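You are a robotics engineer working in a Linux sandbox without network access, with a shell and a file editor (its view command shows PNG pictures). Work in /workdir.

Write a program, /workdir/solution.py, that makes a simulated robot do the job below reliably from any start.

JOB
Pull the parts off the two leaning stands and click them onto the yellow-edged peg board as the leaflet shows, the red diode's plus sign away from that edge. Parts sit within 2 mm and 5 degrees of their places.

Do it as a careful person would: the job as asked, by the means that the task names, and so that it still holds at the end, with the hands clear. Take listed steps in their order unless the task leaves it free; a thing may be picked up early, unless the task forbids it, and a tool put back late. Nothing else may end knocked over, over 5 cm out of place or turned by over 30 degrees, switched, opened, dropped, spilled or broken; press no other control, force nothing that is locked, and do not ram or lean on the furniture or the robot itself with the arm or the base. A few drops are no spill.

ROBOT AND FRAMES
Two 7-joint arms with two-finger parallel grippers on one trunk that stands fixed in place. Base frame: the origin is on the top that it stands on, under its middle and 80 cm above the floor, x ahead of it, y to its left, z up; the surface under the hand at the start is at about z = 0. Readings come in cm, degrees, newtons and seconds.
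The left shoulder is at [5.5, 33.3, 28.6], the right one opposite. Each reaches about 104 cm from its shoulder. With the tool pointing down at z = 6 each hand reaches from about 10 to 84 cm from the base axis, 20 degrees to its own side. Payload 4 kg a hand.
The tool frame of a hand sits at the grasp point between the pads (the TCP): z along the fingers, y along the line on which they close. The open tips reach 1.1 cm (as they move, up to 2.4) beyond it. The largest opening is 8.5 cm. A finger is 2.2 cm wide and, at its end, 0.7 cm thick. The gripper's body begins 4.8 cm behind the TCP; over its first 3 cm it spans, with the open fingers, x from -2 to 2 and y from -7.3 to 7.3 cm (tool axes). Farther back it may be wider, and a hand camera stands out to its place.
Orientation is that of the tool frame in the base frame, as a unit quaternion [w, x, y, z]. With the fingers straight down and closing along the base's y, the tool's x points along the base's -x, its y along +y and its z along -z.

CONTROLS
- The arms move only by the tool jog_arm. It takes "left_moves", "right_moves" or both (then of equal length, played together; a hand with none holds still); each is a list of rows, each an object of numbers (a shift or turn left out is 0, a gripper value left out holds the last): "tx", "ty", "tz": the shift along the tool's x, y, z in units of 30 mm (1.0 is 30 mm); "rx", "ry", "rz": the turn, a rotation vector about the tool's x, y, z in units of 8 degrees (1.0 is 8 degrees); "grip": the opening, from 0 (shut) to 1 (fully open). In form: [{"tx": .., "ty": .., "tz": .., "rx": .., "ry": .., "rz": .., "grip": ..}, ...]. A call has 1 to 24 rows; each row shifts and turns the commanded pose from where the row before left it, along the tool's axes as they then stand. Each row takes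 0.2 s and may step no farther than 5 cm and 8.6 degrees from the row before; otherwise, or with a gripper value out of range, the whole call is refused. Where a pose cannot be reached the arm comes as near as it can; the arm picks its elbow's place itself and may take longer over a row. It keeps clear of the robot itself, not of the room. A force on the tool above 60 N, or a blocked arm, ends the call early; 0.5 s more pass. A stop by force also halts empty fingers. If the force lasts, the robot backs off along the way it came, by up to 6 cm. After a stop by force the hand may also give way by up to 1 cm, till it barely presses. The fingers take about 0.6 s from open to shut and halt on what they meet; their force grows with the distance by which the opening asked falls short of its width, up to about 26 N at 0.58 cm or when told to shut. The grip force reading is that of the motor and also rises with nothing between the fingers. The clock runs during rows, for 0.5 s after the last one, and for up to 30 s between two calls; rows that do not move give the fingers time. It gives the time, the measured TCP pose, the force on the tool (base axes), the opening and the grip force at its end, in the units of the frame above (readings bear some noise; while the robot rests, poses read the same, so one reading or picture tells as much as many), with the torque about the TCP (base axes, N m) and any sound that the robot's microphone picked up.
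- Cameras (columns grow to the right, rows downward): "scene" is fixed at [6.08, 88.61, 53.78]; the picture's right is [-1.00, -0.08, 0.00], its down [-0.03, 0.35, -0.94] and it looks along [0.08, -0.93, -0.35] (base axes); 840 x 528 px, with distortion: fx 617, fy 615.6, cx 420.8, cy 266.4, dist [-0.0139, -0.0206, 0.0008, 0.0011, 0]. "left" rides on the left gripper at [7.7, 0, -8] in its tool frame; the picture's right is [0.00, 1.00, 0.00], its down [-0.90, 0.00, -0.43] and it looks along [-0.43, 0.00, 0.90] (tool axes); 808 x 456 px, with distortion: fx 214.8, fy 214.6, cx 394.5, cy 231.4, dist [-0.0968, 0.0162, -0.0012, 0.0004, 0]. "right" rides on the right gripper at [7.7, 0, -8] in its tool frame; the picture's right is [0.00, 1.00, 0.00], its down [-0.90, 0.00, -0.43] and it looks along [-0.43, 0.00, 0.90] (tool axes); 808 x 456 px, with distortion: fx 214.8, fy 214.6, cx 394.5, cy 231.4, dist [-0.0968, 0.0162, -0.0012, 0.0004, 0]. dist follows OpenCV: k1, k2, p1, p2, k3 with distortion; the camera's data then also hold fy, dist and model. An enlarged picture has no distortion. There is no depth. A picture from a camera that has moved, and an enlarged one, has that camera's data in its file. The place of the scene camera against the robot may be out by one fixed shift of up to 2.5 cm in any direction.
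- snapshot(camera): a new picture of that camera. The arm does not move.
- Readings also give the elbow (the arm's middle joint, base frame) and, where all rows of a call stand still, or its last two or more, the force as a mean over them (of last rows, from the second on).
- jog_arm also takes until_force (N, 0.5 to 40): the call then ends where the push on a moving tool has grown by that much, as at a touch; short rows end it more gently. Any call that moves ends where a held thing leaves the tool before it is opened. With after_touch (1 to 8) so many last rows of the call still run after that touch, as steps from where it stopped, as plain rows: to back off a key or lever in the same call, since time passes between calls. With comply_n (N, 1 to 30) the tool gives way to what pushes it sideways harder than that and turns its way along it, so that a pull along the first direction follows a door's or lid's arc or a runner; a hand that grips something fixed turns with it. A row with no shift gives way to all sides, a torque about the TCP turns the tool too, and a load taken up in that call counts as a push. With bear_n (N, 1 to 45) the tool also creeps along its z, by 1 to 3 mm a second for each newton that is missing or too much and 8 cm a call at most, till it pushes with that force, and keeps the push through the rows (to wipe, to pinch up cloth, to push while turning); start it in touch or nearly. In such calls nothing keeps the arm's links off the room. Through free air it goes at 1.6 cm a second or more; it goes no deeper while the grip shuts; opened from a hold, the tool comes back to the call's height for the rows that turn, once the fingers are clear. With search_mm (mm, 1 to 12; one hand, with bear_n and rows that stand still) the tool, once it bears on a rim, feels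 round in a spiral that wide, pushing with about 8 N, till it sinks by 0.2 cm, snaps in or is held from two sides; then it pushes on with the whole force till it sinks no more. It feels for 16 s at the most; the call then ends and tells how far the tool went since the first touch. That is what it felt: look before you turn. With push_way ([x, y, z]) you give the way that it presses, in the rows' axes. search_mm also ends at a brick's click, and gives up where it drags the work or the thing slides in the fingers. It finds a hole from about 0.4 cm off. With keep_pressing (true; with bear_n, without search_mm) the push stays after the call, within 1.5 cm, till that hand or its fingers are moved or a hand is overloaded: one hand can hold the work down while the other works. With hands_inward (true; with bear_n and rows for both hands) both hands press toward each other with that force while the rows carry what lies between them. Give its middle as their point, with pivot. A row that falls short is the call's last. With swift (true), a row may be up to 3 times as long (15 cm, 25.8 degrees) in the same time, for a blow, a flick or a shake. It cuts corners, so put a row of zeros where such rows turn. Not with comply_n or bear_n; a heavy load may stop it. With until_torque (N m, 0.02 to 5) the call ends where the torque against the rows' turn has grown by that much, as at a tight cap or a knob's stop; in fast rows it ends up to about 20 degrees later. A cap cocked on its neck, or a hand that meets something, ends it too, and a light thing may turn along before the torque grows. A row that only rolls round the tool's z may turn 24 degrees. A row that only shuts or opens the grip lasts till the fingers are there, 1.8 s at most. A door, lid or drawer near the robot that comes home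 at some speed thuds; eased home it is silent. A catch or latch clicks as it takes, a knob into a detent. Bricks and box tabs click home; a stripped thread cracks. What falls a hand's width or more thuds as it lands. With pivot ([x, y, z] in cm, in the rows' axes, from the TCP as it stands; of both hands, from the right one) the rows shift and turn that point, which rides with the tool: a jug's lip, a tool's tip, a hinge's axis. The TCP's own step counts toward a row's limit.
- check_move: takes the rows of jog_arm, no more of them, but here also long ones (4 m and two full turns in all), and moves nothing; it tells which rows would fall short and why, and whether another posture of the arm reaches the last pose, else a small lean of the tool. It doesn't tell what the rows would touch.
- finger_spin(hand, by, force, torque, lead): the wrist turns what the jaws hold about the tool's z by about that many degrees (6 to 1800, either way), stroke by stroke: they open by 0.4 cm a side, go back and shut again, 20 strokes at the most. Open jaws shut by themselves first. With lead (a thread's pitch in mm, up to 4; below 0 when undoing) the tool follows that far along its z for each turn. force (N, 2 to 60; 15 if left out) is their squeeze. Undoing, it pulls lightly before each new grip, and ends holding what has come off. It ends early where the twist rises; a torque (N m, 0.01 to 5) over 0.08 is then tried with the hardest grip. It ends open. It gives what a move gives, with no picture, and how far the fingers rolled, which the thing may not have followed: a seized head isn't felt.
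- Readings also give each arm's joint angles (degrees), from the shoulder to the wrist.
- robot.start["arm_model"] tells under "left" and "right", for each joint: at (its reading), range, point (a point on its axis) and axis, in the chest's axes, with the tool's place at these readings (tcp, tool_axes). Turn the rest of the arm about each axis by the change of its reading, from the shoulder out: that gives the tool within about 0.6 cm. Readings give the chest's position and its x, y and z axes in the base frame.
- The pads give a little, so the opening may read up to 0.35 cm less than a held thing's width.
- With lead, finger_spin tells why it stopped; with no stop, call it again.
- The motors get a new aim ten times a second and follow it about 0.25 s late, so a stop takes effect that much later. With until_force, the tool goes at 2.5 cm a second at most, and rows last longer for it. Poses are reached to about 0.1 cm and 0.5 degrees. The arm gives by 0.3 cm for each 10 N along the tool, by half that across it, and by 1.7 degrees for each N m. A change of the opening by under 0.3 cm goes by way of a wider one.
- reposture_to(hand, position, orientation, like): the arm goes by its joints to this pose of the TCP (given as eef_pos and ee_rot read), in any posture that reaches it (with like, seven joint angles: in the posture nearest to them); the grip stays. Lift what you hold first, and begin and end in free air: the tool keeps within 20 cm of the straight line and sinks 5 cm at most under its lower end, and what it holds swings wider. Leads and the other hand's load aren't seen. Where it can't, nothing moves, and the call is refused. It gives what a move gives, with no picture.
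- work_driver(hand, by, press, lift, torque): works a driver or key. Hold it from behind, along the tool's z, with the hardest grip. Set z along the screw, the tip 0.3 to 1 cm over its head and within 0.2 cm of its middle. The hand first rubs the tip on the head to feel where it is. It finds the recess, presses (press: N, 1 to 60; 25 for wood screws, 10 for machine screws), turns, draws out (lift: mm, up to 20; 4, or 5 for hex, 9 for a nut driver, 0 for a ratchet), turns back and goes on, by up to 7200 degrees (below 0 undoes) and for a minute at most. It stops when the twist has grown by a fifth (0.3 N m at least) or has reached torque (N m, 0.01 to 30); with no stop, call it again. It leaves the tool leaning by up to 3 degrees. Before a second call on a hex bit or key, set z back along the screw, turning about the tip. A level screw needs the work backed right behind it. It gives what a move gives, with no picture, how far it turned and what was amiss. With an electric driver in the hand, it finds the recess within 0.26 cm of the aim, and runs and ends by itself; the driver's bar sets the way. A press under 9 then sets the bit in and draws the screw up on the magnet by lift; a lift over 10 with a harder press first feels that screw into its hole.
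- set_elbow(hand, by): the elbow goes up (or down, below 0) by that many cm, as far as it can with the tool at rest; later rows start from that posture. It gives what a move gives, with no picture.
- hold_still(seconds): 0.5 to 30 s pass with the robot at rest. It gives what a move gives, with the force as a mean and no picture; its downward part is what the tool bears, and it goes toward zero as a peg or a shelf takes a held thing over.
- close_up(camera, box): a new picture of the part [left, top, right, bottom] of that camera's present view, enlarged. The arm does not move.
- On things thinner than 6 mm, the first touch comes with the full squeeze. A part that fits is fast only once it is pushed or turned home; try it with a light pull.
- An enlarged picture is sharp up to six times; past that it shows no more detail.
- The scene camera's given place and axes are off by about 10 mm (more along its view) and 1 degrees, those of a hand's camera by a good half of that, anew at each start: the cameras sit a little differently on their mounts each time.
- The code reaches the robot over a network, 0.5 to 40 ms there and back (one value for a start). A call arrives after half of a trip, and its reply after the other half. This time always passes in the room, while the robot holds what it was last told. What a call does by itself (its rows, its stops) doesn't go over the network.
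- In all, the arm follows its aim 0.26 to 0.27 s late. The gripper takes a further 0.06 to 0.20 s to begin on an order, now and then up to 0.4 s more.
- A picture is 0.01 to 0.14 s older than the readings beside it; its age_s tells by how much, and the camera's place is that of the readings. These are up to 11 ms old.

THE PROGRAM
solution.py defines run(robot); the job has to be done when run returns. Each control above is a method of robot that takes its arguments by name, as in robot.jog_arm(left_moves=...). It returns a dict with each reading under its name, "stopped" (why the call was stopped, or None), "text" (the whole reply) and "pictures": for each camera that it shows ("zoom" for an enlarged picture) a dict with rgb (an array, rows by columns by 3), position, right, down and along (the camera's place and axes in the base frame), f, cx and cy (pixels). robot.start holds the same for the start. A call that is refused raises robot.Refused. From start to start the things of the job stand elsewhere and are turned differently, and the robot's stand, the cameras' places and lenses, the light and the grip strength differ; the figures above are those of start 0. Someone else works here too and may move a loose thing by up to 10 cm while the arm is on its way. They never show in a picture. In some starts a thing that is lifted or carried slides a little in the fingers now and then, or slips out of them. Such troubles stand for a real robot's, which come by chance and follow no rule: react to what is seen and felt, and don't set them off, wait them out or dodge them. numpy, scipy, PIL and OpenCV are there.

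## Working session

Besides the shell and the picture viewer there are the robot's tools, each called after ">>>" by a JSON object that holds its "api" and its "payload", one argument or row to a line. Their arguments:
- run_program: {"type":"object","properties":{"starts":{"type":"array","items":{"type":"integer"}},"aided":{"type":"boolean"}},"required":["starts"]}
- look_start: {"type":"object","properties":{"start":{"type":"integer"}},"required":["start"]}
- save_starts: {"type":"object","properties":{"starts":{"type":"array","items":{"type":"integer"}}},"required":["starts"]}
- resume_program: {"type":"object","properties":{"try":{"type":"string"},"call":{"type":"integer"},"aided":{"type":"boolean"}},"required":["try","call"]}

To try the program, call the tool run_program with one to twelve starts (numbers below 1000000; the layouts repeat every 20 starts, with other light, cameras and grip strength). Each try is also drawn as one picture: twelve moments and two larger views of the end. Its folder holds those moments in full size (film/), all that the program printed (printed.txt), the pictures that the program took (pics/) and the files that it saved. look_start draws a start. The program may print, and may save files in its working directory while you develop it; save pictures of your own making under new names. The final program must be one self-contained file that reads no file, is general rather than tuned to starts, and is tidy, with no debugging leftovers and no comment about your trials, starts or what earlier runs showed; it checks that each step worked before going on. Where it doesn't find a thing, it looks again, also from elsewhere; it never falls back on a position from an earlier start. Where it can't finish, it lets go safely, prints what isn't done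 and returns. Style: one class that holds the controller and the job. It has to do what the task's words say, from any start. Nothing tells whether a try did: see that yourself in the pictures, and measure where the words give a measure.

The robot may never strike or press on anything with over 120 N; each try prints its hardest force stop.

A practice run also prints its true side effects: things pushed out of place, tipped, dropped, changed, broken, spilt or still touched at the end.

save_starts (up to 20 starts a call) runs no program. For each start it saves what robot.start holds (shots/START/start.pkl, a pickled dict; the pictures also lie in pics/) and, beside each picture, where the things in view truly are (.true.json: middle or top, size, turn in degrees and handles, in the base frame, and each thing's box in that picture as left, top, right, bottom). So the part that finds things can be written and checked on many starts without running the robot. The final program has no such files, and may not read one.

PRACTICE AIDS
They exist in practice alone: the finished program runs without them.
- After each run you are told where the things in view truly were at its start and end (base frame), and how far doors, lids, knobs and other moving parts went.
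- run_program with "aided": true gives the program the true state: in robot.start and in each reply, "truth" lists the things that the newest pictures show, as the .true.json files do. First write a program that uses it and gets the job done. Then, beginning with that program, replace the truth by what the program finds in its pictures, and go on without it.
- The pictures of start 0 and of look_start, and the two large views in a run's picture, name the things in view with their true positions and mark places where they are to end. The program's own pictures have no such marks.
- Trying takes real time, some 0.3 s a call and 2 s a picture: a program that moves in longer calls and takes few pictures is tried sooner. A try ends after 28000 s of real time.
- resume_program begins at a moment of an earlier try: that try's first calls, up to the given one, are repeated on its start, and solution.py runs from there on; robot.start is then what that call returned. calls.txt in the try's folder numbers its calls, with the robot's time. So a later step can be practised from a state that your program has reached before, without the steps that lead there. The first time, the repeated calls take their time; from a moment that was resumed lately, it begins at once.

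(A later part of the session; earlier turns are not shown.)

```bash
cd /workdir && cat src/b_arm.py
```

```text
# ---------------------------------------------------------------- the hand and what it may hit

def tip_reach(opening):
    """How far the fingertips stand beyond the TCP."""
    return np.sqrt(5.7 ** 2 - (opening / 2 - 0.58) ** 2) - 3.26


def hand_shape(opening):
    """Balls (x, y, z, radius) that outline the hand; those at the fingers' ends are bare points."""
    side, tip, knuckle = opening / 2, tip_reach(opening), 5.4 + 0.12 * opening
    quarter = [(1.1, side + y, tip - z, 0) for z in (0, 0.5, 1, 1.6, 2.3) for y in (0, min(0.7 + 0.8 * z, 1.4))]
    quarter += [(0.4, side + 0.7, tip, 0), (0.5, side + 0.7, tip - 3.4, 0.9), (0.6, side + 2.3, tip - 4.8, 1.2),
                (0.9, (knuckle + side + 2.3) / 2, -4.6, 1.3), (1.1, knuckle, -6.7, 1.25), (1, knuckle - 1.3, -8.2, 1.4)]
    body = [(0, 0, z, 4.3) for z in range(-27, -11, 3)] + [(0, 0, -31, 4.9), (-3.3, 0, -9.5, 2.6), (5, 0, -11.5, 1.6)]
    body += [(x, y * sign, z, 2.6) for x, y, z in ((7.9, 1.2, -9.4), (6, 2.8, -15)) for sign in (-1, 1)]
    return np.concatenate([np.array(quarter) * (x, y, 1, 1) for x in (-1, 1) for y in (-1, 1)] + [body])


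def part_shape(kind, pose):
    """Bare points that outline a part at a pose."""
    length, width = kind.half - 0.1
    points = [*grid(np.linspace(-length, length, 9), (-width, width)).reshape(-1, 3), *product(*zip(*kind.bump))]
    return np.c_[transform(pose, points), np.zeros(len(points))]


def block(pose, low, high, radius=0):
    """A box between two corners, swollen by a radius."""
    return np.linalg.inv(pose @ shift(*np.add(low, high) / 2)), np.subtract(high, low) / 2, radius


def rod(a, b, radius):
    pose, way = shift(*a), np.subtract(b, a)
    pose[:3, :3] = Rotation.align_vectors([way], [UP])[0].as_matrix()
    return block(pose, (0, 0, 0), UP * np.linalg.norm(way), radius)


def gaps(poses, shape, solids):
    """For each pose, the least distance from a shape to the solids."""
    inverses, halves, radii = (np.array(column, np.float32) for column in zip(*solids))
    least = [[]]
    for first in range(0, len(poses), 40):
        points = transform(poses[first:first + 40], shape[:, :3]).astype(np.float32)
        over = [np.abs(points @ inverses[:, i, :3].T + inverses[:, i, 3]) - halves[:, i] for i in range(3)]
        outside = np.sqrt(sum(np.maximum(part, 0) ** 2 for part in over))
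        distance = np.where(outside > 0, outside, np.maximum.reduce(over)) - radii
        least.append((distance.min(2) - shape[:, 3]).min(1))
    return np.concatenate(least)


def joint_angles(shoulder, poses, swivel=0.0):
    """A Gen3 arm's joint angles in degrees for tool poses, with the elbow swivelled from its highest place."""
    wrist = poses[:, :3, 3] - WRIST_TO_TCP * poses[:, :3, 2] - shoulder
    along, span = unit(wrist), np.linalg.norm(wrist, axis=1, keepdims=True)
    high = unit(UP - along * along[:, 2:])
    foot = np.minimum((UPPER_ARM ** 2 - FOREARM ** 2 + span ** 2) / (2 * span), UPPER_ARM - 1e-3)
    out = np.cos(swivel) * high + np.sin(swivel) * np.cross(along, high)
    elbow = foot * along + np.sqrt(UPPER_ARM ** 2 - foot ** 2) * out
    links = [np.broadcast_to(UP, wrist.shape), unit(elbow), unit(wrist - elbow), poses[:, :3, 2]]
    bends = [unit(np.cross(a, b)) for a, b in zip(links, links[1:])]
    bends[0] *= np.sign((bends[0] * bends[1]).sum(1, keepdims=True))
    hinges = [np.array([0, 1, 0]), *bends, -poses[:, :3, 1]]
    mirror = np.sign(shoulder[1]) * np.array([-1, 1, 1, 1])

    def angle(a, b, axis):
        return np.degrees(np.arctan2((np.cross(a, b) * axis).sum(1), (a * b).sum(1)))

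    angles = np.zeros((len(poses), 7))
    angles[:, ::2] = np.transpose([angle(*triple) for triple in zip(hinges, hinges[1:], links)]) * mirror
    angles[:, 1::2] = np.transpose([angle(*triple) for triple in zip(links, links[1:], bends)])
    return angles


def in_reach(shoulder, poses):
    wrist = poses[:, :3, 3] - WRIST_TO_TCP * poses[:, :3, 2] - shoulder
    span = np.linalg.norm(wrist, axis=1)
    bend = np.min([joint_angles(shoulder, poses, swivel)[:, 5] for swivel in SWIVELS], 0)
    return (span > 25.3) & (span < 72.5) & (np.hypot(*wrist.T[:2]) > 14) & (bend < 114)


def strain(shoulder, poses):
    """How awkward poses are: near the stops of the wrist and the elbow, or leaning far."""
    angles = joint_angles(shoulder, poses)
    return (angles[:, 6] / 150) ** 4 + ((angles[:, 3] - 88) / 58) ** 4 + 4 * (1 + poses[:, 2, 2]) ** 2


def swing(shoulder, start, goal, roll):
    """Poses on the straight way to a goal; the wrist's last joint, now at roll, turns evenly within its stops."""
    share = np.linspace(0, 1, 400)[:, None]
    lean = Rotation.align_vectors([goal[:3, 2]], [start[:3, 2]])[0].as_rotvec()
    poses = nudge(share * np.r_[0, 0, 0, lean]) @ start
    poses[:, :3, 3] = start[:3, 3] + share * (goal - start)[:3, 3]
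    rolls = np.unwrap([roll, *joint_angles(shoulder, poses)[:, 6]], period=360)[1:, None]
    last = joint_angles(shoulder, goal[None])[0, 6] + np.array([-360, 0, 360])
    last = min(last[np.abs(last) < 184], key=lambda angle: abs(angle - rolls[0]))
    twist = np.radians(rolls[0] + share * (last - rolls[0]) - rolls) * np.sign(shoulder[1])
    poses = poses @ nudge(twist * np.r_[0, 0, 0, UP])
    steps = np.linalg.norm(offset(poses[:-1], poses[1:]).reshape(-1, 2, 3), axis=2)
    rows = np.cumsum((steps / (3, np.radians(6.6))).max(1))
    poses = poses[1 + np.searchsorted(rows, np.linspace(0, rows[-1], int(rows[-1]) + 2)[1:]).clip(max=len(rows) - 1)]
    return np.concatenate([line(a, b, 4) for a, b in zip([start, *poses], poses)])


def grasps(kind):
    """The ways to hold a part: the tool's pose on it, the width between the fingers, and a cost."""
    found = []
    for heading, hold, tilt in product((0, 90, 180, 270), (0, *kind.holds, *np.negative(kind.holds)), TILTS):
        lengthwise = heading % 180 > 0
        width = 2 * kind.half[0 if lengthwise else 1]
        if width > FULL_OPENING - 0.7 or lengthwise and hold:
            continue
        slope = np.tan(np.radians(abs(tilt))) + 1e-6
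        corner = min(1.1, (1 / slope - slope) / 6)  # so that the patch of contact is centred
        side = np.copysign(1, tilt)
        pose = (turn("z", heading) @ shift(hold + side * corner, 0, TIP_GAP) @ turn("y", tilt) @ DOWN
                @ shift(side * 1.1, 0, -tip_reach(width)))
        found.append(Record(pose=pose, width=width, opening=width + 0.8, lengthwise=lengthwise, tilt=tilt,
                            key=(heading, hold, tilt),
                            cost=max(0.5 * tilt, -1.2 * tilt) + 15 * lengthwise + 25 * (hold != 0)))
    return sorted(found, key=lambda grasp: grasp.cost)


LOW_THINGS = block(np.eye(4), (-200, -200, 0), (200, 200, 3.5))  # the board and its parts, wherever they are
TRAVEL_GAP = 1.5
ASIDE = np.array(sorted(product((0, 3, -3, 7, -7, 12, -12), repeat=2), key=np.linalg.norm))
AHEAD = (30, 15, 0)  # where the search for the board begins
GRASPS = {name: grasps(kind) for name, kind in KINDS.items()}
PULL, HOVER = 1.0, 1.9  # how far a part is drawn off its pegs; how high it waits over its seat
REGRIP_COST = 45
SQUEEZE = 0.3
PRESS_FORCE = 12
```

```bash
cd /workdir && sed -n 1,300p src/c_class.py
```

```text
class CircuitBuilder:
    """Works with one hand at a time while the other is parked.

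    A plate is a record of a pose and its holes; a part is a record of its name, the plate that it
    lies on and its pose (place) on that plate.  The grip of a held part is its pose in the tool.
    """

    def __init__(self, robot):
        self.robot, self.state = robot, robot.start
        self.hand = HANDS[1]
        self.aims = {hand: self.tool(hand) for hand in HANDS}
        self.openings = dict.fromkeys(HANDS, FULL_OPENING)
        self.shoulders = {hand: np.add(robot.start["chest position"], robot.start["arm_model"][hand]["point"][0] * (1 - UP))
                          for hand in HANDS}
        self.cameras = {hand: np.linalg.inv(self.tool(hand)) @ camera_pose(robot.start["pictures"][hand])
                        for hand in HANDS}
        self.mounts = {hand: np.eye(4) for hand in HANDS}
        self.parked = set()
        self.table = Record(pose=np.eye(4), holes=None)
        self.board = Record(pose=None, holes=BOARD_HOLES)
        self.stands, self.leaflet, self.parts = [], None, []
        self.held = self.grasp = self.grip = None
        self.hands = list(HANDS)
        self.snaps = 0

    # ------------------------------------------------------------ moving

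    def tool(self, hand=None):
        hand = hand or self.hand
        pose = shift(*self.state[hand + "_eef_pos"])
        pose[:3, :3] = Rotation.from_quat(np.roll(self.state[hand + "_ee_rot"], -1)).as_matrix()
        return pose

    def holding(self):
        return -0.9 < self.state[self.hand + "_opening"] - self.grasp.width < 0.4

    def send(self, rows, **options):
        self.state = self.robot.jog_arm(**{self.hand + "_moves": rows}, **options)
        self.snaps += "snap" in self.state["text"]
        if self.held is not None and not self.holding():
            part, self.held = self.held, None
            part.lost, self.aims[self.hand] = True, self.tool()
            raise RuntimeError(f"the {part.name} has slipped out of the fingers")
        return self.state["stopped"]

    def jog(self, poses, trust=0.25, **options):
        """Goes through the poses, and tells if it got there unstopped.

        The rows are steps from the robot's own aim, which cannot be read; the belief about it
        leans toward each reading by the given trust.
        """
        rows = rows_through(self.aims[self.hand], poses)
        for first in range(0, len(rows), 24):
            if self.send(rows[first:first + 24], **options):
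                self.aims[self.hand] = self.tool()
                return False
        self.aims[self.hand] = poses[-1] @ nudge(trust * offset(poses[-1], self.tool()))
        return True

    def creep(self, goal, step=0.4, force=10, trust=0.25):
        """Goes straight and slowly to a pose, and tells if it got there without a touch."""
        return self.jog(line(self.aims[self.hand], goal, step), trust, until_force=force)

    def settle(self, goal):
        """Creeps to a pose and works off what friction leaves of the way."""
        for _ in range(4):
            if not self.creep(goal, trust=0.5) or np.linalg.norm(offset(goal, self.tool())[:3]) < 0.07:
                break

    def set_opening(self, opening):
        if opening != self.openings[self.hand]:
            self.openings[self.hand] = opening
            self.send([{"grip": min(opening / FULL_OPENING, 1)}, {}])

    def solids(self, but):
        """All that a hand has to keep clear of, but for one part."""
        found = [block(np.eye(4), (-200, -200, -50), (200, 200, 0)),
                 rod((0, 0, 0), (0, 0, 4), 4), rod((-8, 0, 8.5), (4, 0, 8.5), 2.8), rod((-1, 0, 8), (-14, 0, 80), 2)]
        found += [rod(shoulder * (1, 1, 0), shoulder + 14 * UP, 4.9) for shoulder in self.shoulders.values()]
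        if self.board.pose is not None:
            found.append(block(self.board.pose, (-10.3, -11, -2), (10.3, 10.4, SEAT)))
        if len(self.stands) < 2:
            found.append(block(np.eye(4), (-200, -200, 0), (200, 200, 17)))
        if self.leaflet is None:
            found.append(block(np.eye(4), (52, -200, 0), (200, 200, 25)))
        else:
            found.append(block(self.leaflet, (-40, 0, -20), (40, 30.5, 0.5)))
        for stand in self.stands:
            found.append(block(stand.pose, (-7, -11.5, -8), (7, 11.3, SEAT)))
            ground = shift(*stand.pose[:2, 3], 0) @ turn("z", -90)
            outside = np.sign(offset(ground, self.board.pose)[0]) * -37
            found.append(block(ground, (outside - 27, -60, 0), (outside + 27, 60, 7)))
        for part in self.parts:
            if part is not but:
                kind, pose = KINDS[part.name], part.plate.pose @ part.place
                found += [block(pose, (*-kind.half, 0), (*kind.half, THICK)), block(pose, *kind.bump)]
        return found

    def shape(self):
        """The outline of the working hand and what it holds."""
        if self.held is None:
            return hand_shape(self.openings[self.hand])
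        return np.r_[hand_shape(self.grasp.width), part_shape(KINDS[self.held.name], self.grip)]

    def room(self, hand, poses, shape, solids):
        """For each pose, the gap around the hand; -inf where it is out of reach."""
        room, reached = np.full(len(poses), -np.inf), in_reach(self.shoulders[hand], poses)
        room[reached] = gaps(poses[reached], shape, solids)
        return room

    def exits(self, hand, pose, shape, solids):
        """Poses in the open that a straight shift from a pose leads to: the nearest few at each height."""
        least = min(0, gaps(pose[None], shape, solids)[0]) - 0.05
        found = []
        for height in (0, 2, 4, 7, 10, 14, 19, 25):
            ends = nudge(np.c_[ASIDE, np.full(len(ASIDE), height), np.zeros((len(ASIDE), 3))]) @ pose
            ends = ends[self.room(hand, ends, shape, solids + [LOW_THINGS]) > TRAVEL_GAP]
            found += islice((end for end in ends[:12]
                             if self.room(hand, line(pose, end, 0.7), shape, solids).min() > least), 3)
        return found

    def routes(self, start, goal):
        """Free ways between poses, the shortest first: a slow leg out, a swing in the open, a slow leg in."""
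        shape, solids = self.shape(), self.solids(self.held)
        roll = self.state[self.hand + "_joint angles"][6]
        step = offset(start, goal)
        if np.linalg.norm(step[:3]) < 9 and np.linalg.norm(step[3:]) < 0.25:
            least = min(0, *gaps(np.array([start, goal]), shape, solids)) - 0.05
            if self.room(self.hand, line(start, goal, 0.7), shape, solids).min() > least:
                yield [line(start, goal, 0.5)]
        pairs = product(self.exits(self.hand, start, shape, solids), self.exits(self.hand, goal, shape, solids))
        for a, b in sorted(pairs, key=lambda pair: np.linalg.norm(np.diff(np.array([start, *pair, goal])[:, :3, 3], axis=0), axis=1) @ (1.5, 1, 1.5)):
            middle = swing(self.shoulders[self.hand], a, b, roll)
            if self.room(self.hand, middle, shape, solids + [LOW_THINGS]).min() > TRAVEL_GAP:
                yield [line(start, a, 0.8), middle, line(b, goal, 0.8)]

    def confirmed(self, legs):
        """Whether the robot itself finds all of a route in reach."""
        poses = np.concatenate([leg[::-1][::len(leg) // 7 + 1][::-1] for leg in legs])
        rows = rows_through(self.aims[self.hand], poses)
        return "fall short" not in self.robot.check_move(**{self.hand + "_moves": rows})["text"]

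    def follow(self, goal):
        """Takes the best route to a pose, and tells if there was one."""
        for legs in islice(self.routes(self.aims[self.hand], goal), 0, 16, 3):
            if self.confirmed(legs):
                for index, leg in enumerate(legs):
                    if np.abs(offset(self.aims[self.hand], leg[-1])).max() < 0.01:
                        continue
                    if not (self.jog(leg) if index == 1 else self.jog(leg, until_force=12)):
                        raise RuntimeError(f"the {self.hand} hand was stopped on its way: {self.state['stopped']}")
                    if index == 1:
                        self.state = self.robot.set_elbow(hand=self.hand, by=30)
                return True
        return False

    def hub(self, toward):
        """A high, upright pose on the way from the shoulder to a point, with the wrist unwound."""
        shoulder = self.shoulders[self.hand]
        bearing = np.degrees(np.arctan2(toward[1] - shoulder[1], toward[0] - shoulder[0]))
        return shift(*shoulder[:2], 32) @ turn("z", bearing) @ shift(32, 0, 0) @ turn("z", 180) @ DOWN

    def reposture(self, goal):
        """Goes by the joints from one high pose to another, and ends with the elbow up."""
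        like = joint_angles(self.shoulders[self.hand], goal[None])[0]
        rotation = np.roll(Rotation.from_matrix(goal[:3, :3]).as_quat(), 1)
        self.state = self.robot.reposture_to(hand=self.hand, position=goal[:3, 3].tolist(),
                                             orientation=rotation.tolist(), like=like.tolist())
        self.aims[self.hand] = goal

    def rise(self):
        """Brings the hand to a height where it may move by its joints, and tells if it is there."""
        pose = self.aims[self.hand]
        return pose[2, 3] > 27 or self.follow(self.hub(pose[:, 3]))

    def travel(self, goal):
        """Goes to a pose, if need be by way of a hub, and tells if it got there."""
        if self.follow(goal):
            return True
        if self.rise():
            self.reposture(self.hub(goal[:, 3]))
        return self.follow(goal)

    def approach(self, goal, back):
        """Goes to the open pose next to a goal that lies most nearly so far back along the tool."""
        shape, solids, ideal = self.shape(), self.solids(self.held), goal @ shift(0, 0, -back)
        room = self.room(self.hand, line(goal, ideal, 0.7), shape, solids)
        ends = [ideal] if room.min() > 0 and room[-1] > TRAVEL_GAP else self.exits(self.hand, goal, shape, solids)
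        if not ends or not self.travel(min(ends, key=lambda end: np.linalg.norm(end - ideal))):
            raise RuntimeError(f"the {self.hand} hand finds no way to {goal[:3, 3].round(1)}")

    def close_in(self, goal):
        if not self.follow(goal):
            raise RuntimeError(f"the {self.hand} hand cannot reach {goal[:3, 3].round(1)}")

    def park(self):
        if self.hand not in self.parked:
            if not self.rise():
                raise RuntimeError(f"the {self.hand} hand finds no way up")
            self.reposture(self.hub(self.shoulders[self.hand] * (2, 1.3, 1)))
            self.parked.add(self.hand)

    def use(self, hand, toward):
        """Parks the other hand and turns this one toward a point."""
        self.hand = HANDS[hand == HANDS[0]]
        self.park()
        self.hand = hand
        if hand in self.parked:
            self.parked.remove(hand)
            self.reposture(self.hub(toward))

    # ------------------------------------------------------------ looking

    def snapshot(self):
        return make_view(self.robot.snapshot(camera=self.hand)["pictures"][self.hand], self.mounts[self.hand])

    def zoom(self, pose, half):
        """An enlarged view of a patch of a plane."""
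        lens = make_view(self.robot.start["pictures"][self.hand], np.eye(4))
        lens.pose = self.tool() @ self.cameras[self.hand] @ self.mounts[self.hand]
        pixels = project(lens, transform(pose, grid((-half[0], half[0]), (-half[1], half[1])).reshape(-1, 3)))
        size = np.array(lens.rgb.shape[1::-1])
        box = np.r_[np.clip(pixels.min(0), 0, size - 60), np.clip(pixels.max(0), 60, size)]
        picture = self.robot.close_up(camera=self.hand, box=box.astype(int).tolist())["pictures"]["zoom"]
        return make_view(picture, self.mounts[self.hand])

    def viewpoints(self, target):
        """Open poses from which the camera faces a plane, and how poor and far each is."""
        lean, bearing, roll, away = np.array(list(product((0, 15, 30, 45), range(0, 360, 45), range(0, 360, 30),
                                                          (30, 38, 48)))).T
        turns = Rotation.from_euler("ZYZ", np.c_[bearing, lean, roll - bearing], degrees=True).as_rotvec()
        back = -self.cameras[self.hand][:3, 3] - away[:, None] * UP
        poses = target @ nudge(np.c_[0 * back, turns]) @ DOWN @ nudge(np.c_[back, 0 * turns])
        way = offset(self.aims[self.hand], poses)
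        costs = ((lean / 22) ** 2 + (away - 30) / 8 + np.linalg.norm(way[:, :3], axis=1) / 40
                 + np.linalg.norm(way[:, 3:], axis=1) / 3 + strain(self.shoulders[self.hand], poses))
        free = self.room(self.hand, poses, self.shape(), self.solids(self.held) + [LOW_THINGS]) > TRAVEL_GAP + 1
        return poses[free], costs[free]

    def looks(self, target, count):
        """Goes to one viewpoint of a plane after another, each unlike the ones before."""
        poses, costs = self.viewpoints(target)
        for _ in range(min(count, len(poses))):
            pose = poses[costs.argmin()]
            way = offset(pose, poses)
            costs += 4 * np.exp(-(way[:, 3:] ** 2).sum(1) - (way[:, :3] ** 2).sum(1) / 400)
            if self.travel(pose):
                yield pose

    def find_board(self):
        """Looks for the board by its yellow edge, first from where the hand is."""
        around = self.board.pose if self.board.pose is not None else shift(*AHEAD)
        for _ in chain([None], self.looks(around, 4)):
            for guess in board_guesses(self.snapshot()):
                view = self.zoom(guess, (12, 12))
                fit = find_plate(view, guess, BOARD_HOLES)
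                if fit and has_yellow_edge(view, fit.pose):
                    self.board.pose = fit.pose
                    return True
        return False

    def calibrate(self):
        """Finds how the hand's camera is mounted from views of the board; returns wide views taken meanwhile."""
        poses, costs = self.viewpoints(self.board.pose)
        axes, seen, wide = poses[:, :3, :3], [], []
        for _ in range(min(12, len(poses))):
            sets = np.array([axes] + [np.broadcast_to(turned, axes.shape) for turned, _, _ in seen])
            spread = sets - sets.mean(0)
            gain = np.linalg.slogdet(np.einsum("snij,snik->njk", spread, spread) + 0.05 * np.eye(3))[1]
            best = (gain - 0.3 * costs).argmax()
            costs[best] += 99
            if not self.travel(poses[best]):
                continue
            view = self.zoom(self.board.pose, (12, 12))
            fit = find_plate(view, self.board.pose, BOARD_HOLES)
            if fit and has_yellow_edge(view, fit.pose):
                seen.append((axes[best], view.stated, fit.marks))
                wide.append(self.snapshot())
                self.mounts[self.hand], self.board.pose, miss = fit_mount(seen, fit.pose)
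                if miss > 0.06:  # the board has been moved between the views
                    seen, self.board.pose = [], fit.pose
                if len(seen) == 4:
                    return [Record(**{**vars(view), "pose": view.stated @ self.mounts[self.hand]}) for view in wide]
            elif self.find_board():
                seen = []
        return None

    def find_stand(self, side):
        """Looks for a stand to one side of the board; returns its plate and a view of it."""
        near = shift(self.board.pose[0, 3] - 4, self.board.pose[1, 3] + 22 * side, STAND_HEIGHT)
        for _ in self.looks(near @ turn("z", -90) @ turn("x", STAND_TILT), 4):
            for guess in stand_guesses(self.snapshot(), near[:, 3], self.leaflet):
                if all(np.linalg.norm(offset(guess, stand.pose)[:3]) > 12 for stand in self.stands):
                    stand = Record(pose=guess, holes=STAND_HOLES, views=[])
                    if self.view_stand(stand):
                        return stand
        raise RuntimeError("a stand is not to be seen")
```

```bash
cd /workdir && sed -n 300,600p src/c_class.py
```

```text
    def view_stand(self, stand):
        view = self.zoom(stand.pose, (8, 12))
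        fit = find_plate(view, stand.pose, STAND_HOLES)
        if fit:
            stand.pose = fit.pose
            stand.views.append((view, fit.pose))
        return fit is not None

    def take_stock(self):
        """Lists the parts that the views of the stands show, and tells if all are there."""
        self.parts = []
        pegs = nudge(np.c_[lattice(9, 15).reshape(-1, 3) / 2 + SEAT * UP, np.zeros((135, 3))])
        for name, kind in KINDS.items():
            wanted, seen = sum(step[0] == name for step in CIRCUIT), []
            for stand, heading in product(self.stands, range(0, 360, 90)):
                for view, pose in stand.views:
                    places = pegs @ turn("z", heading)
                    seen += [(score, stand, np.linalg.inv(pose) @ read_heading(view, kind, pose @ place))
                             for score, place in zip(likeness(view, kind, pose @ places, 0.2), places) if score > 0.9]
            for _, stand, place in sorted(seen, key=lambda entry: -entry[0]):
                if wanted and self.unoccupied(kind, stand.pose @ place):
                    self.parts.append(Record(name=name, plate=stand, place=place, fast=False, lost=False, failures=Counter()))
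                    wanted -= 1
        return len(self.parts) == len(CIRCUIT)

    def unoccupied(self, kind, pose):
        """Whether a part at a pose would be clear of the listed parts."""
        others = [block(part.plate.pose @ part.place, (*-KINDS[part.name].half, -0.3), (*KINDS[part.name].half, 0.4))
                  for part in self.parts]
        return not others or gaps(pose[None], part_shape(kind, np.eye(4)), others)[0] > 0

    def survey(self):
        """Finds the board, the leaflet, the stands and the parts on them."""
        self.use("left", AHEAD)
        views = self.find_board() and self.calibrate()
        if not views:
            raise RuntimeError("the board is not to be seen")
        self.leaflet = find_leaflet(views, self.board.pose)
        for side in (1, -1):
            self.stands.append(self.find_stand(side))
        looks = [self.looks(stand.pose, 3) for stand in self.stands]
        for index in (1, 0) * 3:
            if self.take_stock():
                break
            if next(looks[index], None) is not None:
                self.view_stand(self.stands[index])
        self.use("right", self.board.pose[:, 3])
        if not self.calibrate():
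            self.hands.remove("right")

    def refit(self, view, plate):
        """Refines a plate's pose from a view, and tells if it still lies where it was."""
        expected = level(plate.pose) if plate is self.board else plate.pose
        fit = fit_plate(view, expected, plate.holes, 0.6, (0.3, 0.3, 0.15, 0.4, 0.4, 1.5))
        if not fit or fit.count < 5:
            return False
        move = offset(plate.pose, recentre(view, fit.pose, plate.holes))
        if np.linalg.norm(move[:3]) > 0.6 or np.linalg.norm(move[3:]) > 0.04:
            return False
        plate.pose = fit.pose
        return True

    def check_part(self, part):
        """Refines the pose of a part that lies before the hand, and tells if it is there."""
        view = self.zoom(part.plate.pose @ part.place, (7.5, 6))
        leeway = (0.6, 0.6, 0.12, 0.5, 0.5, 8)
        if part.plate.holes and self.refit(view, part.plate):
            leeway = (0.15, 0.15, 0.03, 0.3, 0.3, 2)
        expected = part.plate.pose @ part.place
        pose, score = spot_part(view, KINDS[part.name], expected, leeway)
        self.note("check", part.name, dv(expected, pose), round(score, 2))
        if score > 0.45:
            part.place = np.linalg.inv(part.plate.pose) @ pose
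        return score > 0.45

    def check_grip(self, view):
        """Measures how the held part sits in the hand."""
        tool = view.stated @ np.linalg.inv(self.cameras[self.hand])
        leeway = (0.1, 0.5, 0.12, 4, 1.5, 3) if self.grasp.lengthwise else (0.5, 0.1, 0.12, 1.5, 3, 2)
        expected = tool @ np.linalg.inv(self.grasp.pose)
        pose, score = spot_part(view, KINDS[self.held.name], expected, leeway)
        self.note("grip", dv(expected, pose), round(score, 2))
        if score > 0.3:
            self.grip = np.linalg.inv(tool) @ pose
        return score > 0.3

    # ------------------------------------------------------------ planning

    def grasp_costs(self, hand, grasp, poses, lift, solids):
        """For a part at each of many poses, what it costs to have it in a grasp there; inf if that cannot be."""
        shape, tools = hand_shape(grasp.opening), poses @ grasp.pose
        room = self.room(hand, tools, shape, solids)
        free = room > -SQUEEZE
        room[free] = np.minimum(room[free], self.room(hand, poses[free] @ shift(0, 0, lift) @ grasp.pose, shape, solids))
        costs = 6 * strain(self.shoulders[hand], tools) + 400 * np.clip(-room, 0, 1)
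        return np.where(room > -SQUEEZE, costs, np.inf)

    def seat_costs(self, step, hand, grasp, solids):
        return self.grasp_costs(hand, grasp, self.board.pose @ seats(step), HOVER, solids) + 30 * (grasp.tilt < -20)

    def sites(self, step, solids):
        """Free poses on the table before and behind the board, and the cost from each to the step's seat."""
        x, y = self.board.pose[:2, 3]
        poses = nudge([(along, y + aside, 0, 0, 0, heading) for along, aside, heading in product(
            np.arange(10, x + 30, 2.5), np.arange(-12, 13, 3), np.radians(range(0, 360, 30)))])
        poses = poses[gaps(poses, part_shape(KINDS[step[0]], np.eye(4)), solids[1:]) > 1.5]
        ways = sorted(((grasp.cost + self.seat_costs(step, hand, grasp, solids).min(), hand, grasp)
                       for hand in self.hands for grasp in GRASPS[step[0]]), key=lambda way: way[0])
        onward = [cost + self.grasp_costs(hand, grasp, poses, 4, solids) for cost, hand, grasp in ways[:6]]
        return poses, np.min(onward, 0) + 0.3 * np.linalg.norm(poses[:, :2, 3] - (x, y), axis=1)

    def picks(self, name, solids):
        """The ways to have a part of a kind in hand, each with its cost, the cheapest first."""
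        if self.held is not None:
            return [(0, self.held, self.hand, self.grasp)]
        loose = [part for part in self.parts if part.name == name and not part.fast]
        loose = [part for part in loose if part.plate.holes != STAND_HOLES] or loose
        poses = np.array([part.plate.pose @ part.place for part in loose]).reshape(-1, 4, 4)
        found = [(cost + grasp.cost + 4 * (hand != self.hand), part, hand, grasp)
                 for hand, grasp in product(self.hands, GRASPS[name])
                 for cost, part in zip(self.grasp_costs(hand, grasp, poses, PULL, solids), loose) if cost < np.inf]
        return sorted(found, key=lambda pick: pick[0])

    def passable(self, part, hand, grasp, end):
        """Whether a hand with a part gets out into the open from where it picks it and from where it leaves it."""
        shape = np.r_[hand_shape(grasp.width), part_shape(KINDS[part.name], np.linalg.inv(grasp.pose))]
        poses = [end @ shift(0, 0, HOVER)] + [part.plate.pose @ part.place @ shift(0, 0, PULL)] * (self.held is None)
        return all(self.exits(hand, pose @ grasp.pose, shape, self.solids(part)) for pose in poses)

    def plan(self, step):
        """The cheapest way to a step's seat: a part, a hand, a grasp, and a site to regrip at or None."""
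        solids, plans = self.solids(self.held), []
        picks = self.picks(step[0], solids)
        for cost, part, hand, grasp in picks:
            costs = cost + 30 * part.failures[hand, grasp.key] + self.seat_costs(step, hand, grasp, solids)
            plans.append((costs.min(), part, hand, grasp, self.board.pose @ seats(step)[costs.argmin()], False))
        for regrip in (False, True):
            if regrip and picks:
                sites, onward = self.sites(step, solids)
                for cost, part, hand, grasp in picks[:10] if len(sites) else []:
                    costs = cost + REGRIP_COST + onward + self.grasp_costs(hand, grasp, sites, 4, solids)
                    costs += 30 * part.failures[hand, grasp.key] * (self.held is None)
                    plans += [(costs[i], part, hand, grasp, sites[i], True) for i in costs.argsort()[:3]]
            for cost, part, hand, grasp, end, aside in sorted(plans, key=lambda plan: plan[0]):
                if cost < (np.inf if regrip else picks[0][0] + REGRIP_COST) and self.passable(part, hand, grasp, end):
                    self.note("plan", step, round(cost), hand, grasp.key, part.plate.pose @ part.place, end if aside else "")
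                    return part, hand, grasp, end if aside else None
        raise RuntimeError(f"no {step[0]} can be brought to its seat")

    # ------------------------------------------------------------ handling

    def pick(self, part, hand, grasp):
        def over(height):
            return part.plate.pose @ part.place @ shift(0, 0, height) @ grasp.pose

        self.use(hand, over(0)[:, 3])
        self.set_opening(grasp.opening)
        self.approach(over(PULL), 4.5)
        if not self.check_part(part):
            part.lost = True
            raise RuntimeError(f"the {part.name} is not where it was")
        self.close_in(over(PULL))
        self.settle(over(PULL))
        self.creep(over(0), 0.2, 6)
        self.note("at", dv(over(0), self.tool()))
        self.grasp = grasp
        self.set_opening(0)
        self.note("closed", self.state[hand + "_opening"], round(grasp.width, 2), self.state[hand + "_force"])
        if not self.holding():
            self.set_opening(grasp.opening)
            self.creep(over(PULL))
            raise RuntimeError(f"the fingers missed the {part.name}")
        self.held, self.grip = part, np.linalg.inv(grasp.pose)
        if not self.creep(over(PULL), 0.25, 20):
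            raise RuntimeError(f"the {part.name} does not come off")

    def release(self, plate, place):
        """Lets go of the held part and draws back from it."""
        part, self.held = self.held, None
        part.plate, part.place = plate, place
        self.set_opening(self.grasp.opening - 0.1)
        self.creep(shift(0, 0, 1.6) @ self.aims[self.hand], force=15)

    def put_down(self, site):
        def over(height):
            return site @ shift(0, 0, height) @ np.linalg.inv(self.grip)

        self.approach(over(PULL), 3)
        self.check_grip(self.zoom(self.tool() @ self.grip, (5, 4)))
        self.close_in(over(PULL))
        self.creep(over(-0.3), 0.15, 4)
        self.note("down", dv(site, self.tool() @ self.grip))
        self.release(self.table, site)

    def bear(self, **options):
        """Presses straight down on what the hand touches."""
        self.send([{}, {}], bear_n=PRESS_FORCE, push_way=(-self.tool()[2, :3]).tolist(), **options)
        self.aims[self.hand] = self.tool()

    def insert(self, seat):
        """Pushes the held part down at a pose, feeling round it if need be, and tells if it went in."""
        def over(height):
            return seat @ shift(0, 0, height) @ np.linalg.inv(self.grip)

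        snaps = self.snaps
        self.settle(over(0.7))
        self.creep(over(-0.6), 0.12, 7)
        self.note("pressed", dv(seat, self.tool() @ self.grip), self.state[self.hand + "_force"], self.snaps - snaps)
        if self.snaps == snaps:
            self.bear(search_mm=5)
            self.note("searched", dv(seat, self.tool() @ self.grip), self.state[self.hand + "_force"], self.snaps - snaps)
        return self.snaps > snaps or offset(seat, self.tool() @ self.grip)[2] < 0.2

    def tap(self, part):
        """Presses a part that lies in its seat home with the shut fingers."""
        def over(height):
            return part.plate.pose @ part.place @ shift(0, 0, height) @ self.grasp.pose

        top = KINDS[part.name].bump[1][2] + tip_reach(0) - tip_reach(self.grasp.width)
        self.close_in(over(top + 0.5))
        self.set_opening(0)
        self.creep(over(0), 0.2, 4)
        self.bear()
        self.note("tapped", dv(over(0), self.tool()), self.state[self.hand + "_force"])
        self.creep(over(top + 0.5), force=15)

    def press_on(self, step):
        """Clicks the held part onto its seat."""
        def hover():
            return self.board.pose @ seat @ shift(0, 0, HOVER) @ np.linalg.inv(self.grip)

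        part, snaps = self.held, self.snaps
        seat = seats(step)[self.seat_costs(step, self.hand, self.grasp, self.solids(part)).argmin()]
        self.approach(hover(), 4.5)
        if not self.refit(self.zoom(self.board.pose, (12, 12)), self.board):
            raise RuntimeError("the board is not where it was")
        self.close_in(hover())
        view = self.zoom(self.board.pose @ seat @ shift(0, 0, 1), (8, 8))
        before = self.board.pose
        self.note("refit", self.refit(view, self.board), dv(before, self.board.pose))
        self.check_grip(view)
        if not self.insert(self.board.pose @ seat):
            self.creep(hover(), force=20)
            raise RuntimeError(f"the {part.name} does not go into its seat")
        self.release(self.board, seat)
        if self.snaps == snaps:
            self.tap(part)
        self.approach(self.aims[self.hand], 4)
        self.check_part(part)
        if self.snaps == snaps:
            raise RuntimeError(f"the {part.name} does not click on")
        part.fast, part.place = True, seat

    # ------------------------------------------------------------ the job

    def recover(self):
        """Draws back into the open and looks where things are now."""
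        self.approach(self.aims[self.hand], 4)
        if not self.find_board():
            raise RuntimeError("the board is not to be seen")
        for part in self.parts:
            if part.lost:
                self.search(part)

    def do_step(self, step):
        upset = False
        for _ in range(8):
            part = None
            try:
                if upset:
                    self.recover()
                upset = False
                part, hand, grasp, site = self.plan(step)
                if self.held is None:
                    self.pick(part, hand, grasp)
                if site is None:
                    return self.press_on(step)
                self.put_down(site)
            except (RuntimeError, self.robot.Refused) as trouble:
                self.note("TROUBLE", trouble)
                upset = True
                if part is not None:
                    part.failures[hand, grasp.key] += 1
        raise RuntimeError(f"the {step[0]} could not be put on")

    def build(self):
        self.survey()
        for step in CIRCUIT:
            self.do_step(step)
        self.park()
```

```bash
cd /workdir && cat src/x_dev.py e3.py dev.py t4.py t6.py off.py lg.sh
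```

```text
import pickle, time, traceback, sys, copy
np.set_printoptions(precision=2, suppress=True, linewidth=200)
def six(T):
    return np.r_[T[:3,3],Rotation.from_matrix(T[:3,:3]).as_euler('ZYX',degrees=True)].round(2)
def dv(a,b):
    v=offset(a,b);return np.r_[v[:3],np.degrees(v[3:])].round(2)
class Spy:
    def __init__(s,robot,log,start=None):
        s.r=robot;s.start=start or robot.start;s.Refused=robot.Refused;s.log=log;s.n=0;s.truth=None;s.low=99;s.t=0;s.spent={}
    def __getattr__(s,name):
        def call(**kw):
            s.n+=1
            t=time.time();r=getattr(s.r,name)(**kw);s.spent[name]=round(s.spent.get(name,0)+time.time()-t,1)
            if 't' in r: s.t=r['t']
            if name=='snapshot': s.truth=r.get('truth')
            extra=[l for l in r['text'].split('\n') if not l.startswith(('left','right','chest','head','t:'))]
            if name=='check_move':
                if 'fall short' in r['text']: s.log('  CHECK',r['text'][:130].replace('\n',' '))
            elif name not in('snapshot','close_up'):
                if name=='reposture_to': s.log('  reposture',np.round(kw['like']).astype(int),np.round(r[kw['hand']+'_joint angles']).astype(int))
                s.low=min(s.low,r['left_elbow'][2],r['right_elbow'][2])
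                extra=[(e[:e.index(' (')]+' touch' if 'by as much as was asked' in e else e[:250]) for e in extra if e and 'mean' not in e]
                if extra: s.log('  %s'%name,extra)
            return r
        return call
class Dev(CircuitBuilder):
    def __init__(s,robot,start=None):
        s.lines=open('log.txt','w');s.views=[];s.saved={}
        super().__init__(Spy(robot,s.note,start));s.t0=time.time();s.state=robot.start
    def note(s,*a):
        print('[%d %.0f %s]'%(s.robot.n,s.robot.t,s.hand[0]),*[six(x) if getattr(x,'shape',0)==(4,4) else x for x in a],file=s.lines,flush=True)
    def keep(s,v):
        f=sys._getframe(2)
        s.views.append(dict({k:x for k,x in vars(v).items() if k!='grey'},tag=f.f_code.co_name,hand=s.hand,n=s.robot.n,board=s.board.pose,stands=[x.pose for x in s.stands],grip=s.grip,held=s.held and s.held.name,
            camera=s.cameras[s.hand],parts=[(p.name,p.plate.pose@p.place) for p in s.parts if p is not s.held],opening=s.openings[s.hand],truth=s.robot.truth));return v
    def snapshot(s): return s.keep(super().snapshot())
    def zoom(s,*a): return s.keep(super().zoom(*a))
    def save(s):
        old=[getattr(x,'views',None) for x in s.stands]
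        for x in s.stands: x.views=[]
        s.saved[s.robot.n]=pickle.dumps({k:v for k,v in vars(s).items() if k not in('robot','lines','views','saved','state','t0','L')})
        for x,o in zip(s.stands,old): x.views=o
    def send(s,*a,**k):
        s.save();return super().send(*a,**k)
    def follow(s,goal):
        s.save()
        ok=super().follow(goal)
        s.note('follow',sys._getframe(1).f_code.co_name,goal,ok and np.round(s.state[s.hand+'_joint angles']).astype(int),ok and dv(goal,s.tool())[:3]);return ok
    def search(s,part):
        s.note('SEARCH',part.name);s.robot.snapshot(camera='scene');s.snapshot();p=s.tool()
        for _ in s.looks(shift(*p[:2,3],0),2): s.snapshot()
        raise KeyboardInterrupt
    def calibrate(s):
        r=super().calibrate();s.note('mount',dv(np.eye(4),s.mounts[s.hand]),s.board.pose);return r
def run(robot):
    if 'RESUME' in globals():
        L=pickle.load(open('/workdir/runs/%s/log.pkl'%RESUME[0],'rb'))
        d=Dev(robot,L['start'] if 'start' in L else pickle.load(open('/workdir/shots/%s/start.pkl'%RESUME[0].split('start')[1],'rb')))
        if 'saved' in L: vars(d).update(pickle.loads(L['saved'][RESUME[1]]))
        d.L=L;d.robot.n=RESUME[1]
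    else: d=Dev(robot)
    try: MAIN(d)
    except BaseException:
        d.note(traceback.format_exc());print(traceback.format_exc()[-400:])
    d.note('end: real %.0f s, lowest elbow %.0f'%(time.time()-d.t0,d.robot.low),d.robot.spent,'cpu',round(time.process_time()))
    pickle.dump(dict(views=d.views,mounts=d.mounts,board=d.board.pose,stands=[x.pose for x in d.stands],leaflet=d.leaflet,saved=d.saved,start=dict(d.robot.start)),open('log.pkl','wb'))
def tour(d):
    d.use('left',d.board.pose[:,3]);d.set_opening(3)
    for p in d.spots:
        if d.travel(p): d.snapshot()
def MAIN(d):
    d.survey()
    rng=np.random.default_rng(int(d.board.pose[0,3]*100))
    d.spots=[v['stated']@np.linalg.inv(v['camera']) for v in d.views if v['tag']=='calibrate' and v['hand']=='left' and len(v['dist'])>2][-4:]
    # clearance between hands
    if d.board.pose[1,3]<20:
        G={h:shift(40,0,32)@turn('x',90*s)@turn('z',90) for h,s in (('left',1),('right',-1))}
        part,hand,g,site=d.plan(CIRCUIT[1]);d.pick(part,hand,g);other=HANDS[hand=='left']
        d.note('giver',hand,g.key,d.travel(G[hand]@shift(0,0,-2.3)))
        d.parked.add(hand);d.held=None;d.parts=[p for p in d.parts if p is not part];d.use(other,G[other][:,3]);d.set_opening(3.5)
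        d.note('taker',d.travel(G[other]@shift(2.7,0,-10)))
        d.zoom(d.tool(hand)@d.grip,(6,6));d.snapshot()
        for dx in (0,-.5,-1):
            d.note(dx,d.robot.check_move(**{other+'_moves':rows_through(d.aims[other],line(d.aims[other],G[other]@shift(2.7+dx,0,-1.2),1))})['text'][:250])
        d.creep(G[other]@shift(2.7,0,-1.6),.5,5);d.note('in',dv(G[other],d.tool()));d.snapshot();d.robot.snapshot(camera='scene')
        d.set_opening(0);d.note('taker opening',d.state[other+'_opening'],d.state[other+'_force'])
        d.hand=hand;d.set_opening(3.5);d.creep(G[hand]@shift(0,0,-9),1);d.parked.discard(hand);d.park()
        d.hand=other;d.note('taker opening',d.state[other+'_opening']);d.snapshot()
        d.travel(shift(d.board.pose[0,3]-15,d.board.pose[1,3],8)@turn('z',180)@DOWN);d.set_opening(4)
    tour(d)
    for i in (0,2,4,5,8,11):
        try:
            part,hand,g,site=d.plan(CIRCUIT[i]);d.pick(part,hand,g)
            seat=seats(CIRCUIT[i])[d.seat_costs(CIRCUIT[i],hand,g,d.solids(part)).argmin()]
            goal=(d.board.pose@seat if site is None else site)@shift(0,0,HOVER)@g.pose
            if i==0: d.approach(goal,4.5)
            else:
                legs=next(d.routes(d.aims[hand],goal));d.jog(legs[0]);mid=legs[1][:max(2,int(len(legs[1])*rng.uniform(.1,1)))]
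                rows=rows_through(d.aims[hand],mid)
                for r in rows[-2:]: r['grip']=min(1,(g.width+1)/8.5)
                d.held=None
                for k in range(0,len(rows),24): d.send(rows[k:k+24])
                d.aims[hand]=d.tool()
            d.note('drop',part.name,d.tool()@d.grip);d.held=None;d.parts=[p for p in d.parts if p is not part];d.openings[hand]=0;d.set_opening(min(8.5,g.width+1.5))
        except (RuntimeError,StopIteration) as e:
            d.note('TROUBLE',e);d.held=None
            d.parts=[p for p in d.parts if p is not part]
        tour(d)
import pickle,glob,json,sys,os,time
src=''.join(open(f).read() for f in sorted(glob.glob('/workdir/src/[a-w]_*.py')))
exec(compile(src,'core','exec'))
from mont import mont
np.set_printoptions(precision=2,suppress=True,linewidth=200)
def mkview(pic,mount=np.eye(4)): return make_view(pic,mount)
def draw(view,items,zoom=1,crop=None):
    im=cv2.resize(view.rgb[...,::-1],None,fx=zoom,fy=zoom,interpolation=cv2.INTER_CUBIC)
    allp=[]
    for it in items:
        if it[0] in KINDS: P=transform(it[1],visible_edges(view,KINDS[it[0]],it[1])[0])
        else: P=transform(it[1],lattice(*it[0]).reshape(-1,3))
        px=(project(view,P)+.5)*zoom-.5;allp.append(px)
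        for p in px:
            if abs(p).max()<1e4: cv2.circle(im,tuple(np.round(p*8).astype(int)),10 if it[0] in KINDS else 20,it[2] if len(it)>2 else (0,0,255),-1,cv2.LINE_AA,3)
    if crop:
        p=np.concatenate(allp);a=np.maximum(p.min(0)-crop,0).astype(int);b=(p.max(0)+crop).astype(int);im=im[a[1]:b[1],a[0]:b[0]]
    return im
def six(T): 
    return np.r_[T[:3,3],Rotation.from_matrix(T[:3,:3]).as_euler('ZYX',degrees=True)]
def dv(a,b):
    v=offset(a,b);return np.r_[v[:3],np.degrees(v[3:])]
from dev import *
def loadrun(r):
    L=pickle.load(open(glob.glob(f'/workdir/runs/{r}/log.pkl')[0],'rb'))
    L['views']=[Record(**v,grey=v['rgb'].mean(2,dtype=np.float32)) for v in L['views']]
    return L
SRC=[('supply',1,.5,1),('fuse',1,4,1),('short link',1,3,3.5),('sounder',1,0,6),('resistor',1,2,6),('diode',1,4,6),('long link',0,0,2),('long link',0,2,2),('medium link',0,4,1),('short link',0,4,3.5),('medium link',0,0,6),('medium link',0,2,6),('medium link',0,4,6)]
def src_place(c,r): return shift((c-2)*PITCH,(r-3.5)*PITCH,SEAT)@turn('z',90)
def standviews(pat='021_*'):
    for r in sorted(glob.glob('/workdir/runs/'+pat)):
        L=loadrun(os.path.basename(r))
        for v in [v for v in L['views'] if v.tag=='survey'][:-1]:
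            for S in L['stands']:
                c=project(v,S[None,:3,3])[0]
                if np.abs(c-[404,228]).max()<130:
                    f=find_plate(v,S,STAND_HOLES)
                    if f: yield r[-7:],v,f.pose,int(S[1,3]>L['board'][1,3])
from t4 import *
def show(run,ns,out,zoom=1):
    L=loadrun(run);ims=[]
    for v in L['views']:
        if v.n in ns:
            items=[(BOARD_HOLES,v.board,(255,0,0))]+[(n,p) for n,p in v.parts if np.linalg.norm(p[:2,3]-v.board[:2,3])<13 and p[2,3]<4]
            if v.held: items.append((v.held,v.stated@np.linalg.inv(v.camera)@v.grip,(255,0,255)))
            ims.append(draw(v,items,zoom));print(v.n,v.tag,v.held)
    return ims
if __name__=='__main__':
    L=loadrun('022_start13')
    print([(v.n,v.tag) for v in L['views']][-12:])
    ims=show('022_start13',[v.n for v in L['views']][-4:],0)
    cv2.imwrite('v/a.png',np.vstack([np.hstack(ims[:2]),np.hstack(ims[2:4])]))
from t4 import *
import truth
class Stub:
    Refused=KeyError
    def __init__(s,start): s.start=start
class Off(CircuitBuilder):
    def __init__(s,n):
        st=pickle.load(open(f'shots/{n}/start.pkl','rb'));super().__init__(Stub(st));s.out=[];s.state=dict(st)
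        t=truth.load(n);g=lambda n:[x for x in t if x['name']==n]
        b=g('yellow-edged peg board')[0];s.board.pose=shift(*b['centre'][:2],1.08)@turn('z',b['yaw'])@shift(0,.35,0)
        ll=sorted(g('long link'),key=lambda x:x['centre'][1])[0];r=g('resistor card')[0]
        s.stands=[Record(pose=shift(*x['centre'][:2],8.6)@turn('z',x['yaw'])@shift(dx,0,0)@turn('z',-90)@turn('x',38),holes=STAND_HOLES) for x,dx in((ll,3.75),(r,-5.05))]
        lf=g('leaflet');L=shift(*lf[0]['centre'][:2],0)@turn('z',lf[0]['yaw']) if lf else shift(max(b['centre'][0]+26,53),b['centre'][1],0)@turn('z',-90)
        s.leaflet=L@shift(0,-9.65,0)@turn('x',62)
        s.parts=[Record(name=n,plate=s.stands[si],place=src_place(c,r),fast=False,lost=False,failures=Counter()) for n,si,c,r in SRC]
        s.len=0;s.hubs=0;s.high=0
    def note(s,*a):
        if a[0]=='plan': s.cost=a[2]
        if a[0]=='TROUBLE': s.out.append('TROUBLE %s'%a[1])
    def find_board(s): return True
    def at(s,T):
        s.aims[s.hand]=T;s.state[s.hand+'_joint angles']=joint_angles(s.shoulders[s.hand],T[None])[0]
    def tool(s,hand=None):
        return s.aims[hand or s.hand] if hasattr(s,'aims') else super().tool(hand)
    def reposture(s,g):
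        s.at(g)
        if s.held: s.out.append('HUB!')
    def follow(s,goal):
        for legs in s.routes(s.aims[s.hand],goal):
            if s.held: s.high=max(s.high,max(l[:,2,3].max() for l in legs))
            s.at(goal);return True
        s.out.append('(nf)');return False
    def creep(s,goal,*a,**k): s.at(goal);return True
    def set_opening(s,o): s.openings[s.hand]=o
    def holding(s): return True
    def check_part(s,p): return True
    def check_grip(s,v): return True
    def zoom(s,*a): return None
    def refit(s,*a): s.snaps+=0;return True
    def settle(s,g): s.at(g)
    def press_on(s,step):
        c=s.creep
        def creep(goal,*a,**k): s.snaps+=1;return c(goal)
        s.creep=creep;super().press_on(step);s.creep=c
    def plan(s,step):
        part,hand,g,site=super().plan(step)
        s.out.append('%s:%s%s%d%s=%d%s'%(step[0][:3],hand[0],'L' if g.lengthwise else '',g.tilt,'o' if g.cost-max(.5*g.tilt,-1.2*g.tilt)>20 else '',s.cost,'' if site is None else '>T(%d,%d)'%tuple(site[:2,3])))
        return part,hand,g,site
if __name__=='__main__':
  for n in map(int,sys.argv[1:]):
    t=time.time();o=Off(n)
    try:
        for step in CIRCUIT: o.do_step(step)
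    except RuntimeError as e: o.out.append('FAIL '+str(e))
    print(n,' '.join(o.out),'high %.0f'%o.high,'%.0fs'%(time.time()-t),flush=True)
#!/bin/bash
grep -v "follow.*\] \[\|touch'\]$" /workdir/runs/$1/log.txt | grep -v CHECK | grep -v "^  \|^Trace\|^$" | cut -c1-${2:-170}
```

```bash
cd /workdir && ls runs | tail -12 && grep -h reposture runs/025_start20/log.txt | head -20; echo; grep -h reposture runs/024_start24/log.txt | head -20; cat runs/025_start20/calls.txt | head -5; ls runs/025_start20 runs/025_start20/film
```

```text
021_start9
022_start13
022_start6
023_start13
024_start20
024_start21
024_start22
024_start24
025_start20
025_start21
025_start23
025_start33
[1 8 r]   reposture [-59   2   0 102   0  76   0] [-52   2   8 102   0  76   1]
[20 26 l]   reposture [ 54   2   0 102   0  76   0] [155  -2 102 104   2  76   0]
[33 32 l]   reposture [ 54   2   0 102   0  76   0] [157  -1 104 104   2  76   1]
[46 39 l]   reposture [ 54   2   0 102   0  76   0] [156  -1 102 104   2  76   0]
[59 46 l]   reposture [ 54   2   0 102   0  76   0] [157  -2 104 104   2  76   0]
[72 52 l]   reposture [ 54   2   0 102   0  76   0] [158  -2 104 104   2  76   0]
[85 59 l]   reposture [ 54   2   0 102   0  76   0] [154  -2 100 104   2  76   0]
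[98 66 l]   reposture [ 54   2   0 102   0  76   0] [160  -2 106 104   2  76   0]
[111 73 l]   reposture [ 54   2   0 102   0  76   0] [159  -2 106 104   2  76   0]
[134 93 l]   reposture [ 52   2   0 102   0  76   0] [ 53   2   1 102   0  76   0]
[168 152 l]   reposture [-59   2   0 102   0  76   0] [ 44  -3 102 104   3  76  -1]
[169 157 r]   reposture [ 55   2   0 102   0  76   0] [ 50   2  -4 102   0  76   0]
[211 233 l]   reposture [ 44   2   0 102   0  76   0] [ 48   2   5 102   0  76   0]
[228 261 r]   reposture [-59   2   0 102   0  76   0] [-56   2   3 102   0  76   1]
[261 319 l]   reposture [-59   2   0 102   0  76   0] [-58   2   2 102   0  76   1]
[262 325 r]   reposture [ 80   2   0 102   0  76   0] [ 80   2   0 102   0  76   0]
[287 365 r]   reposture [-59   2   0 102   0  76   0] [-41   2  18 103   0  76   1]
[288 370 l]   reposture [ 43   2   0 102   0  76   0] [ 38   2  -5 102   0  76   0]
[315 414 l]   reposture [-59   2   0 102   0  76   0] [-54   2   6 102   0  76   0]
[316 420 r]   reposture [ 72   2   0 102   0  76   0] [ 68   2  -4 102   0  76   0]

[788 1351 l] end: real 2112 s, lowest elbow 39 {'reposture_to': 162.3, 'snapshot': 29.1, 'close_up': 160.2, 'check_move': 189.7, 'jog_arm': 1263.4, 'set_elbow': 81.9} cpu 226
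1 7.7 s reposture_to
2 7.7 s snapshot
3 7.8 s close_up
4 8.6 s check_move
5 11.1 s jog_arm
runs/025_start20:
calls.txt
film
film.png
log.pkl
log.txt
pics
printed.txt
solution.py

runs/025_start20/film:
00_0s.png
01_39s.png
02_66s.png
03_106s.png
04_152s.png
05_191s.png
06_261s.png
07_325s.png
08_451s.png
09_630s.png
10_701s.png
11_789s.png
```

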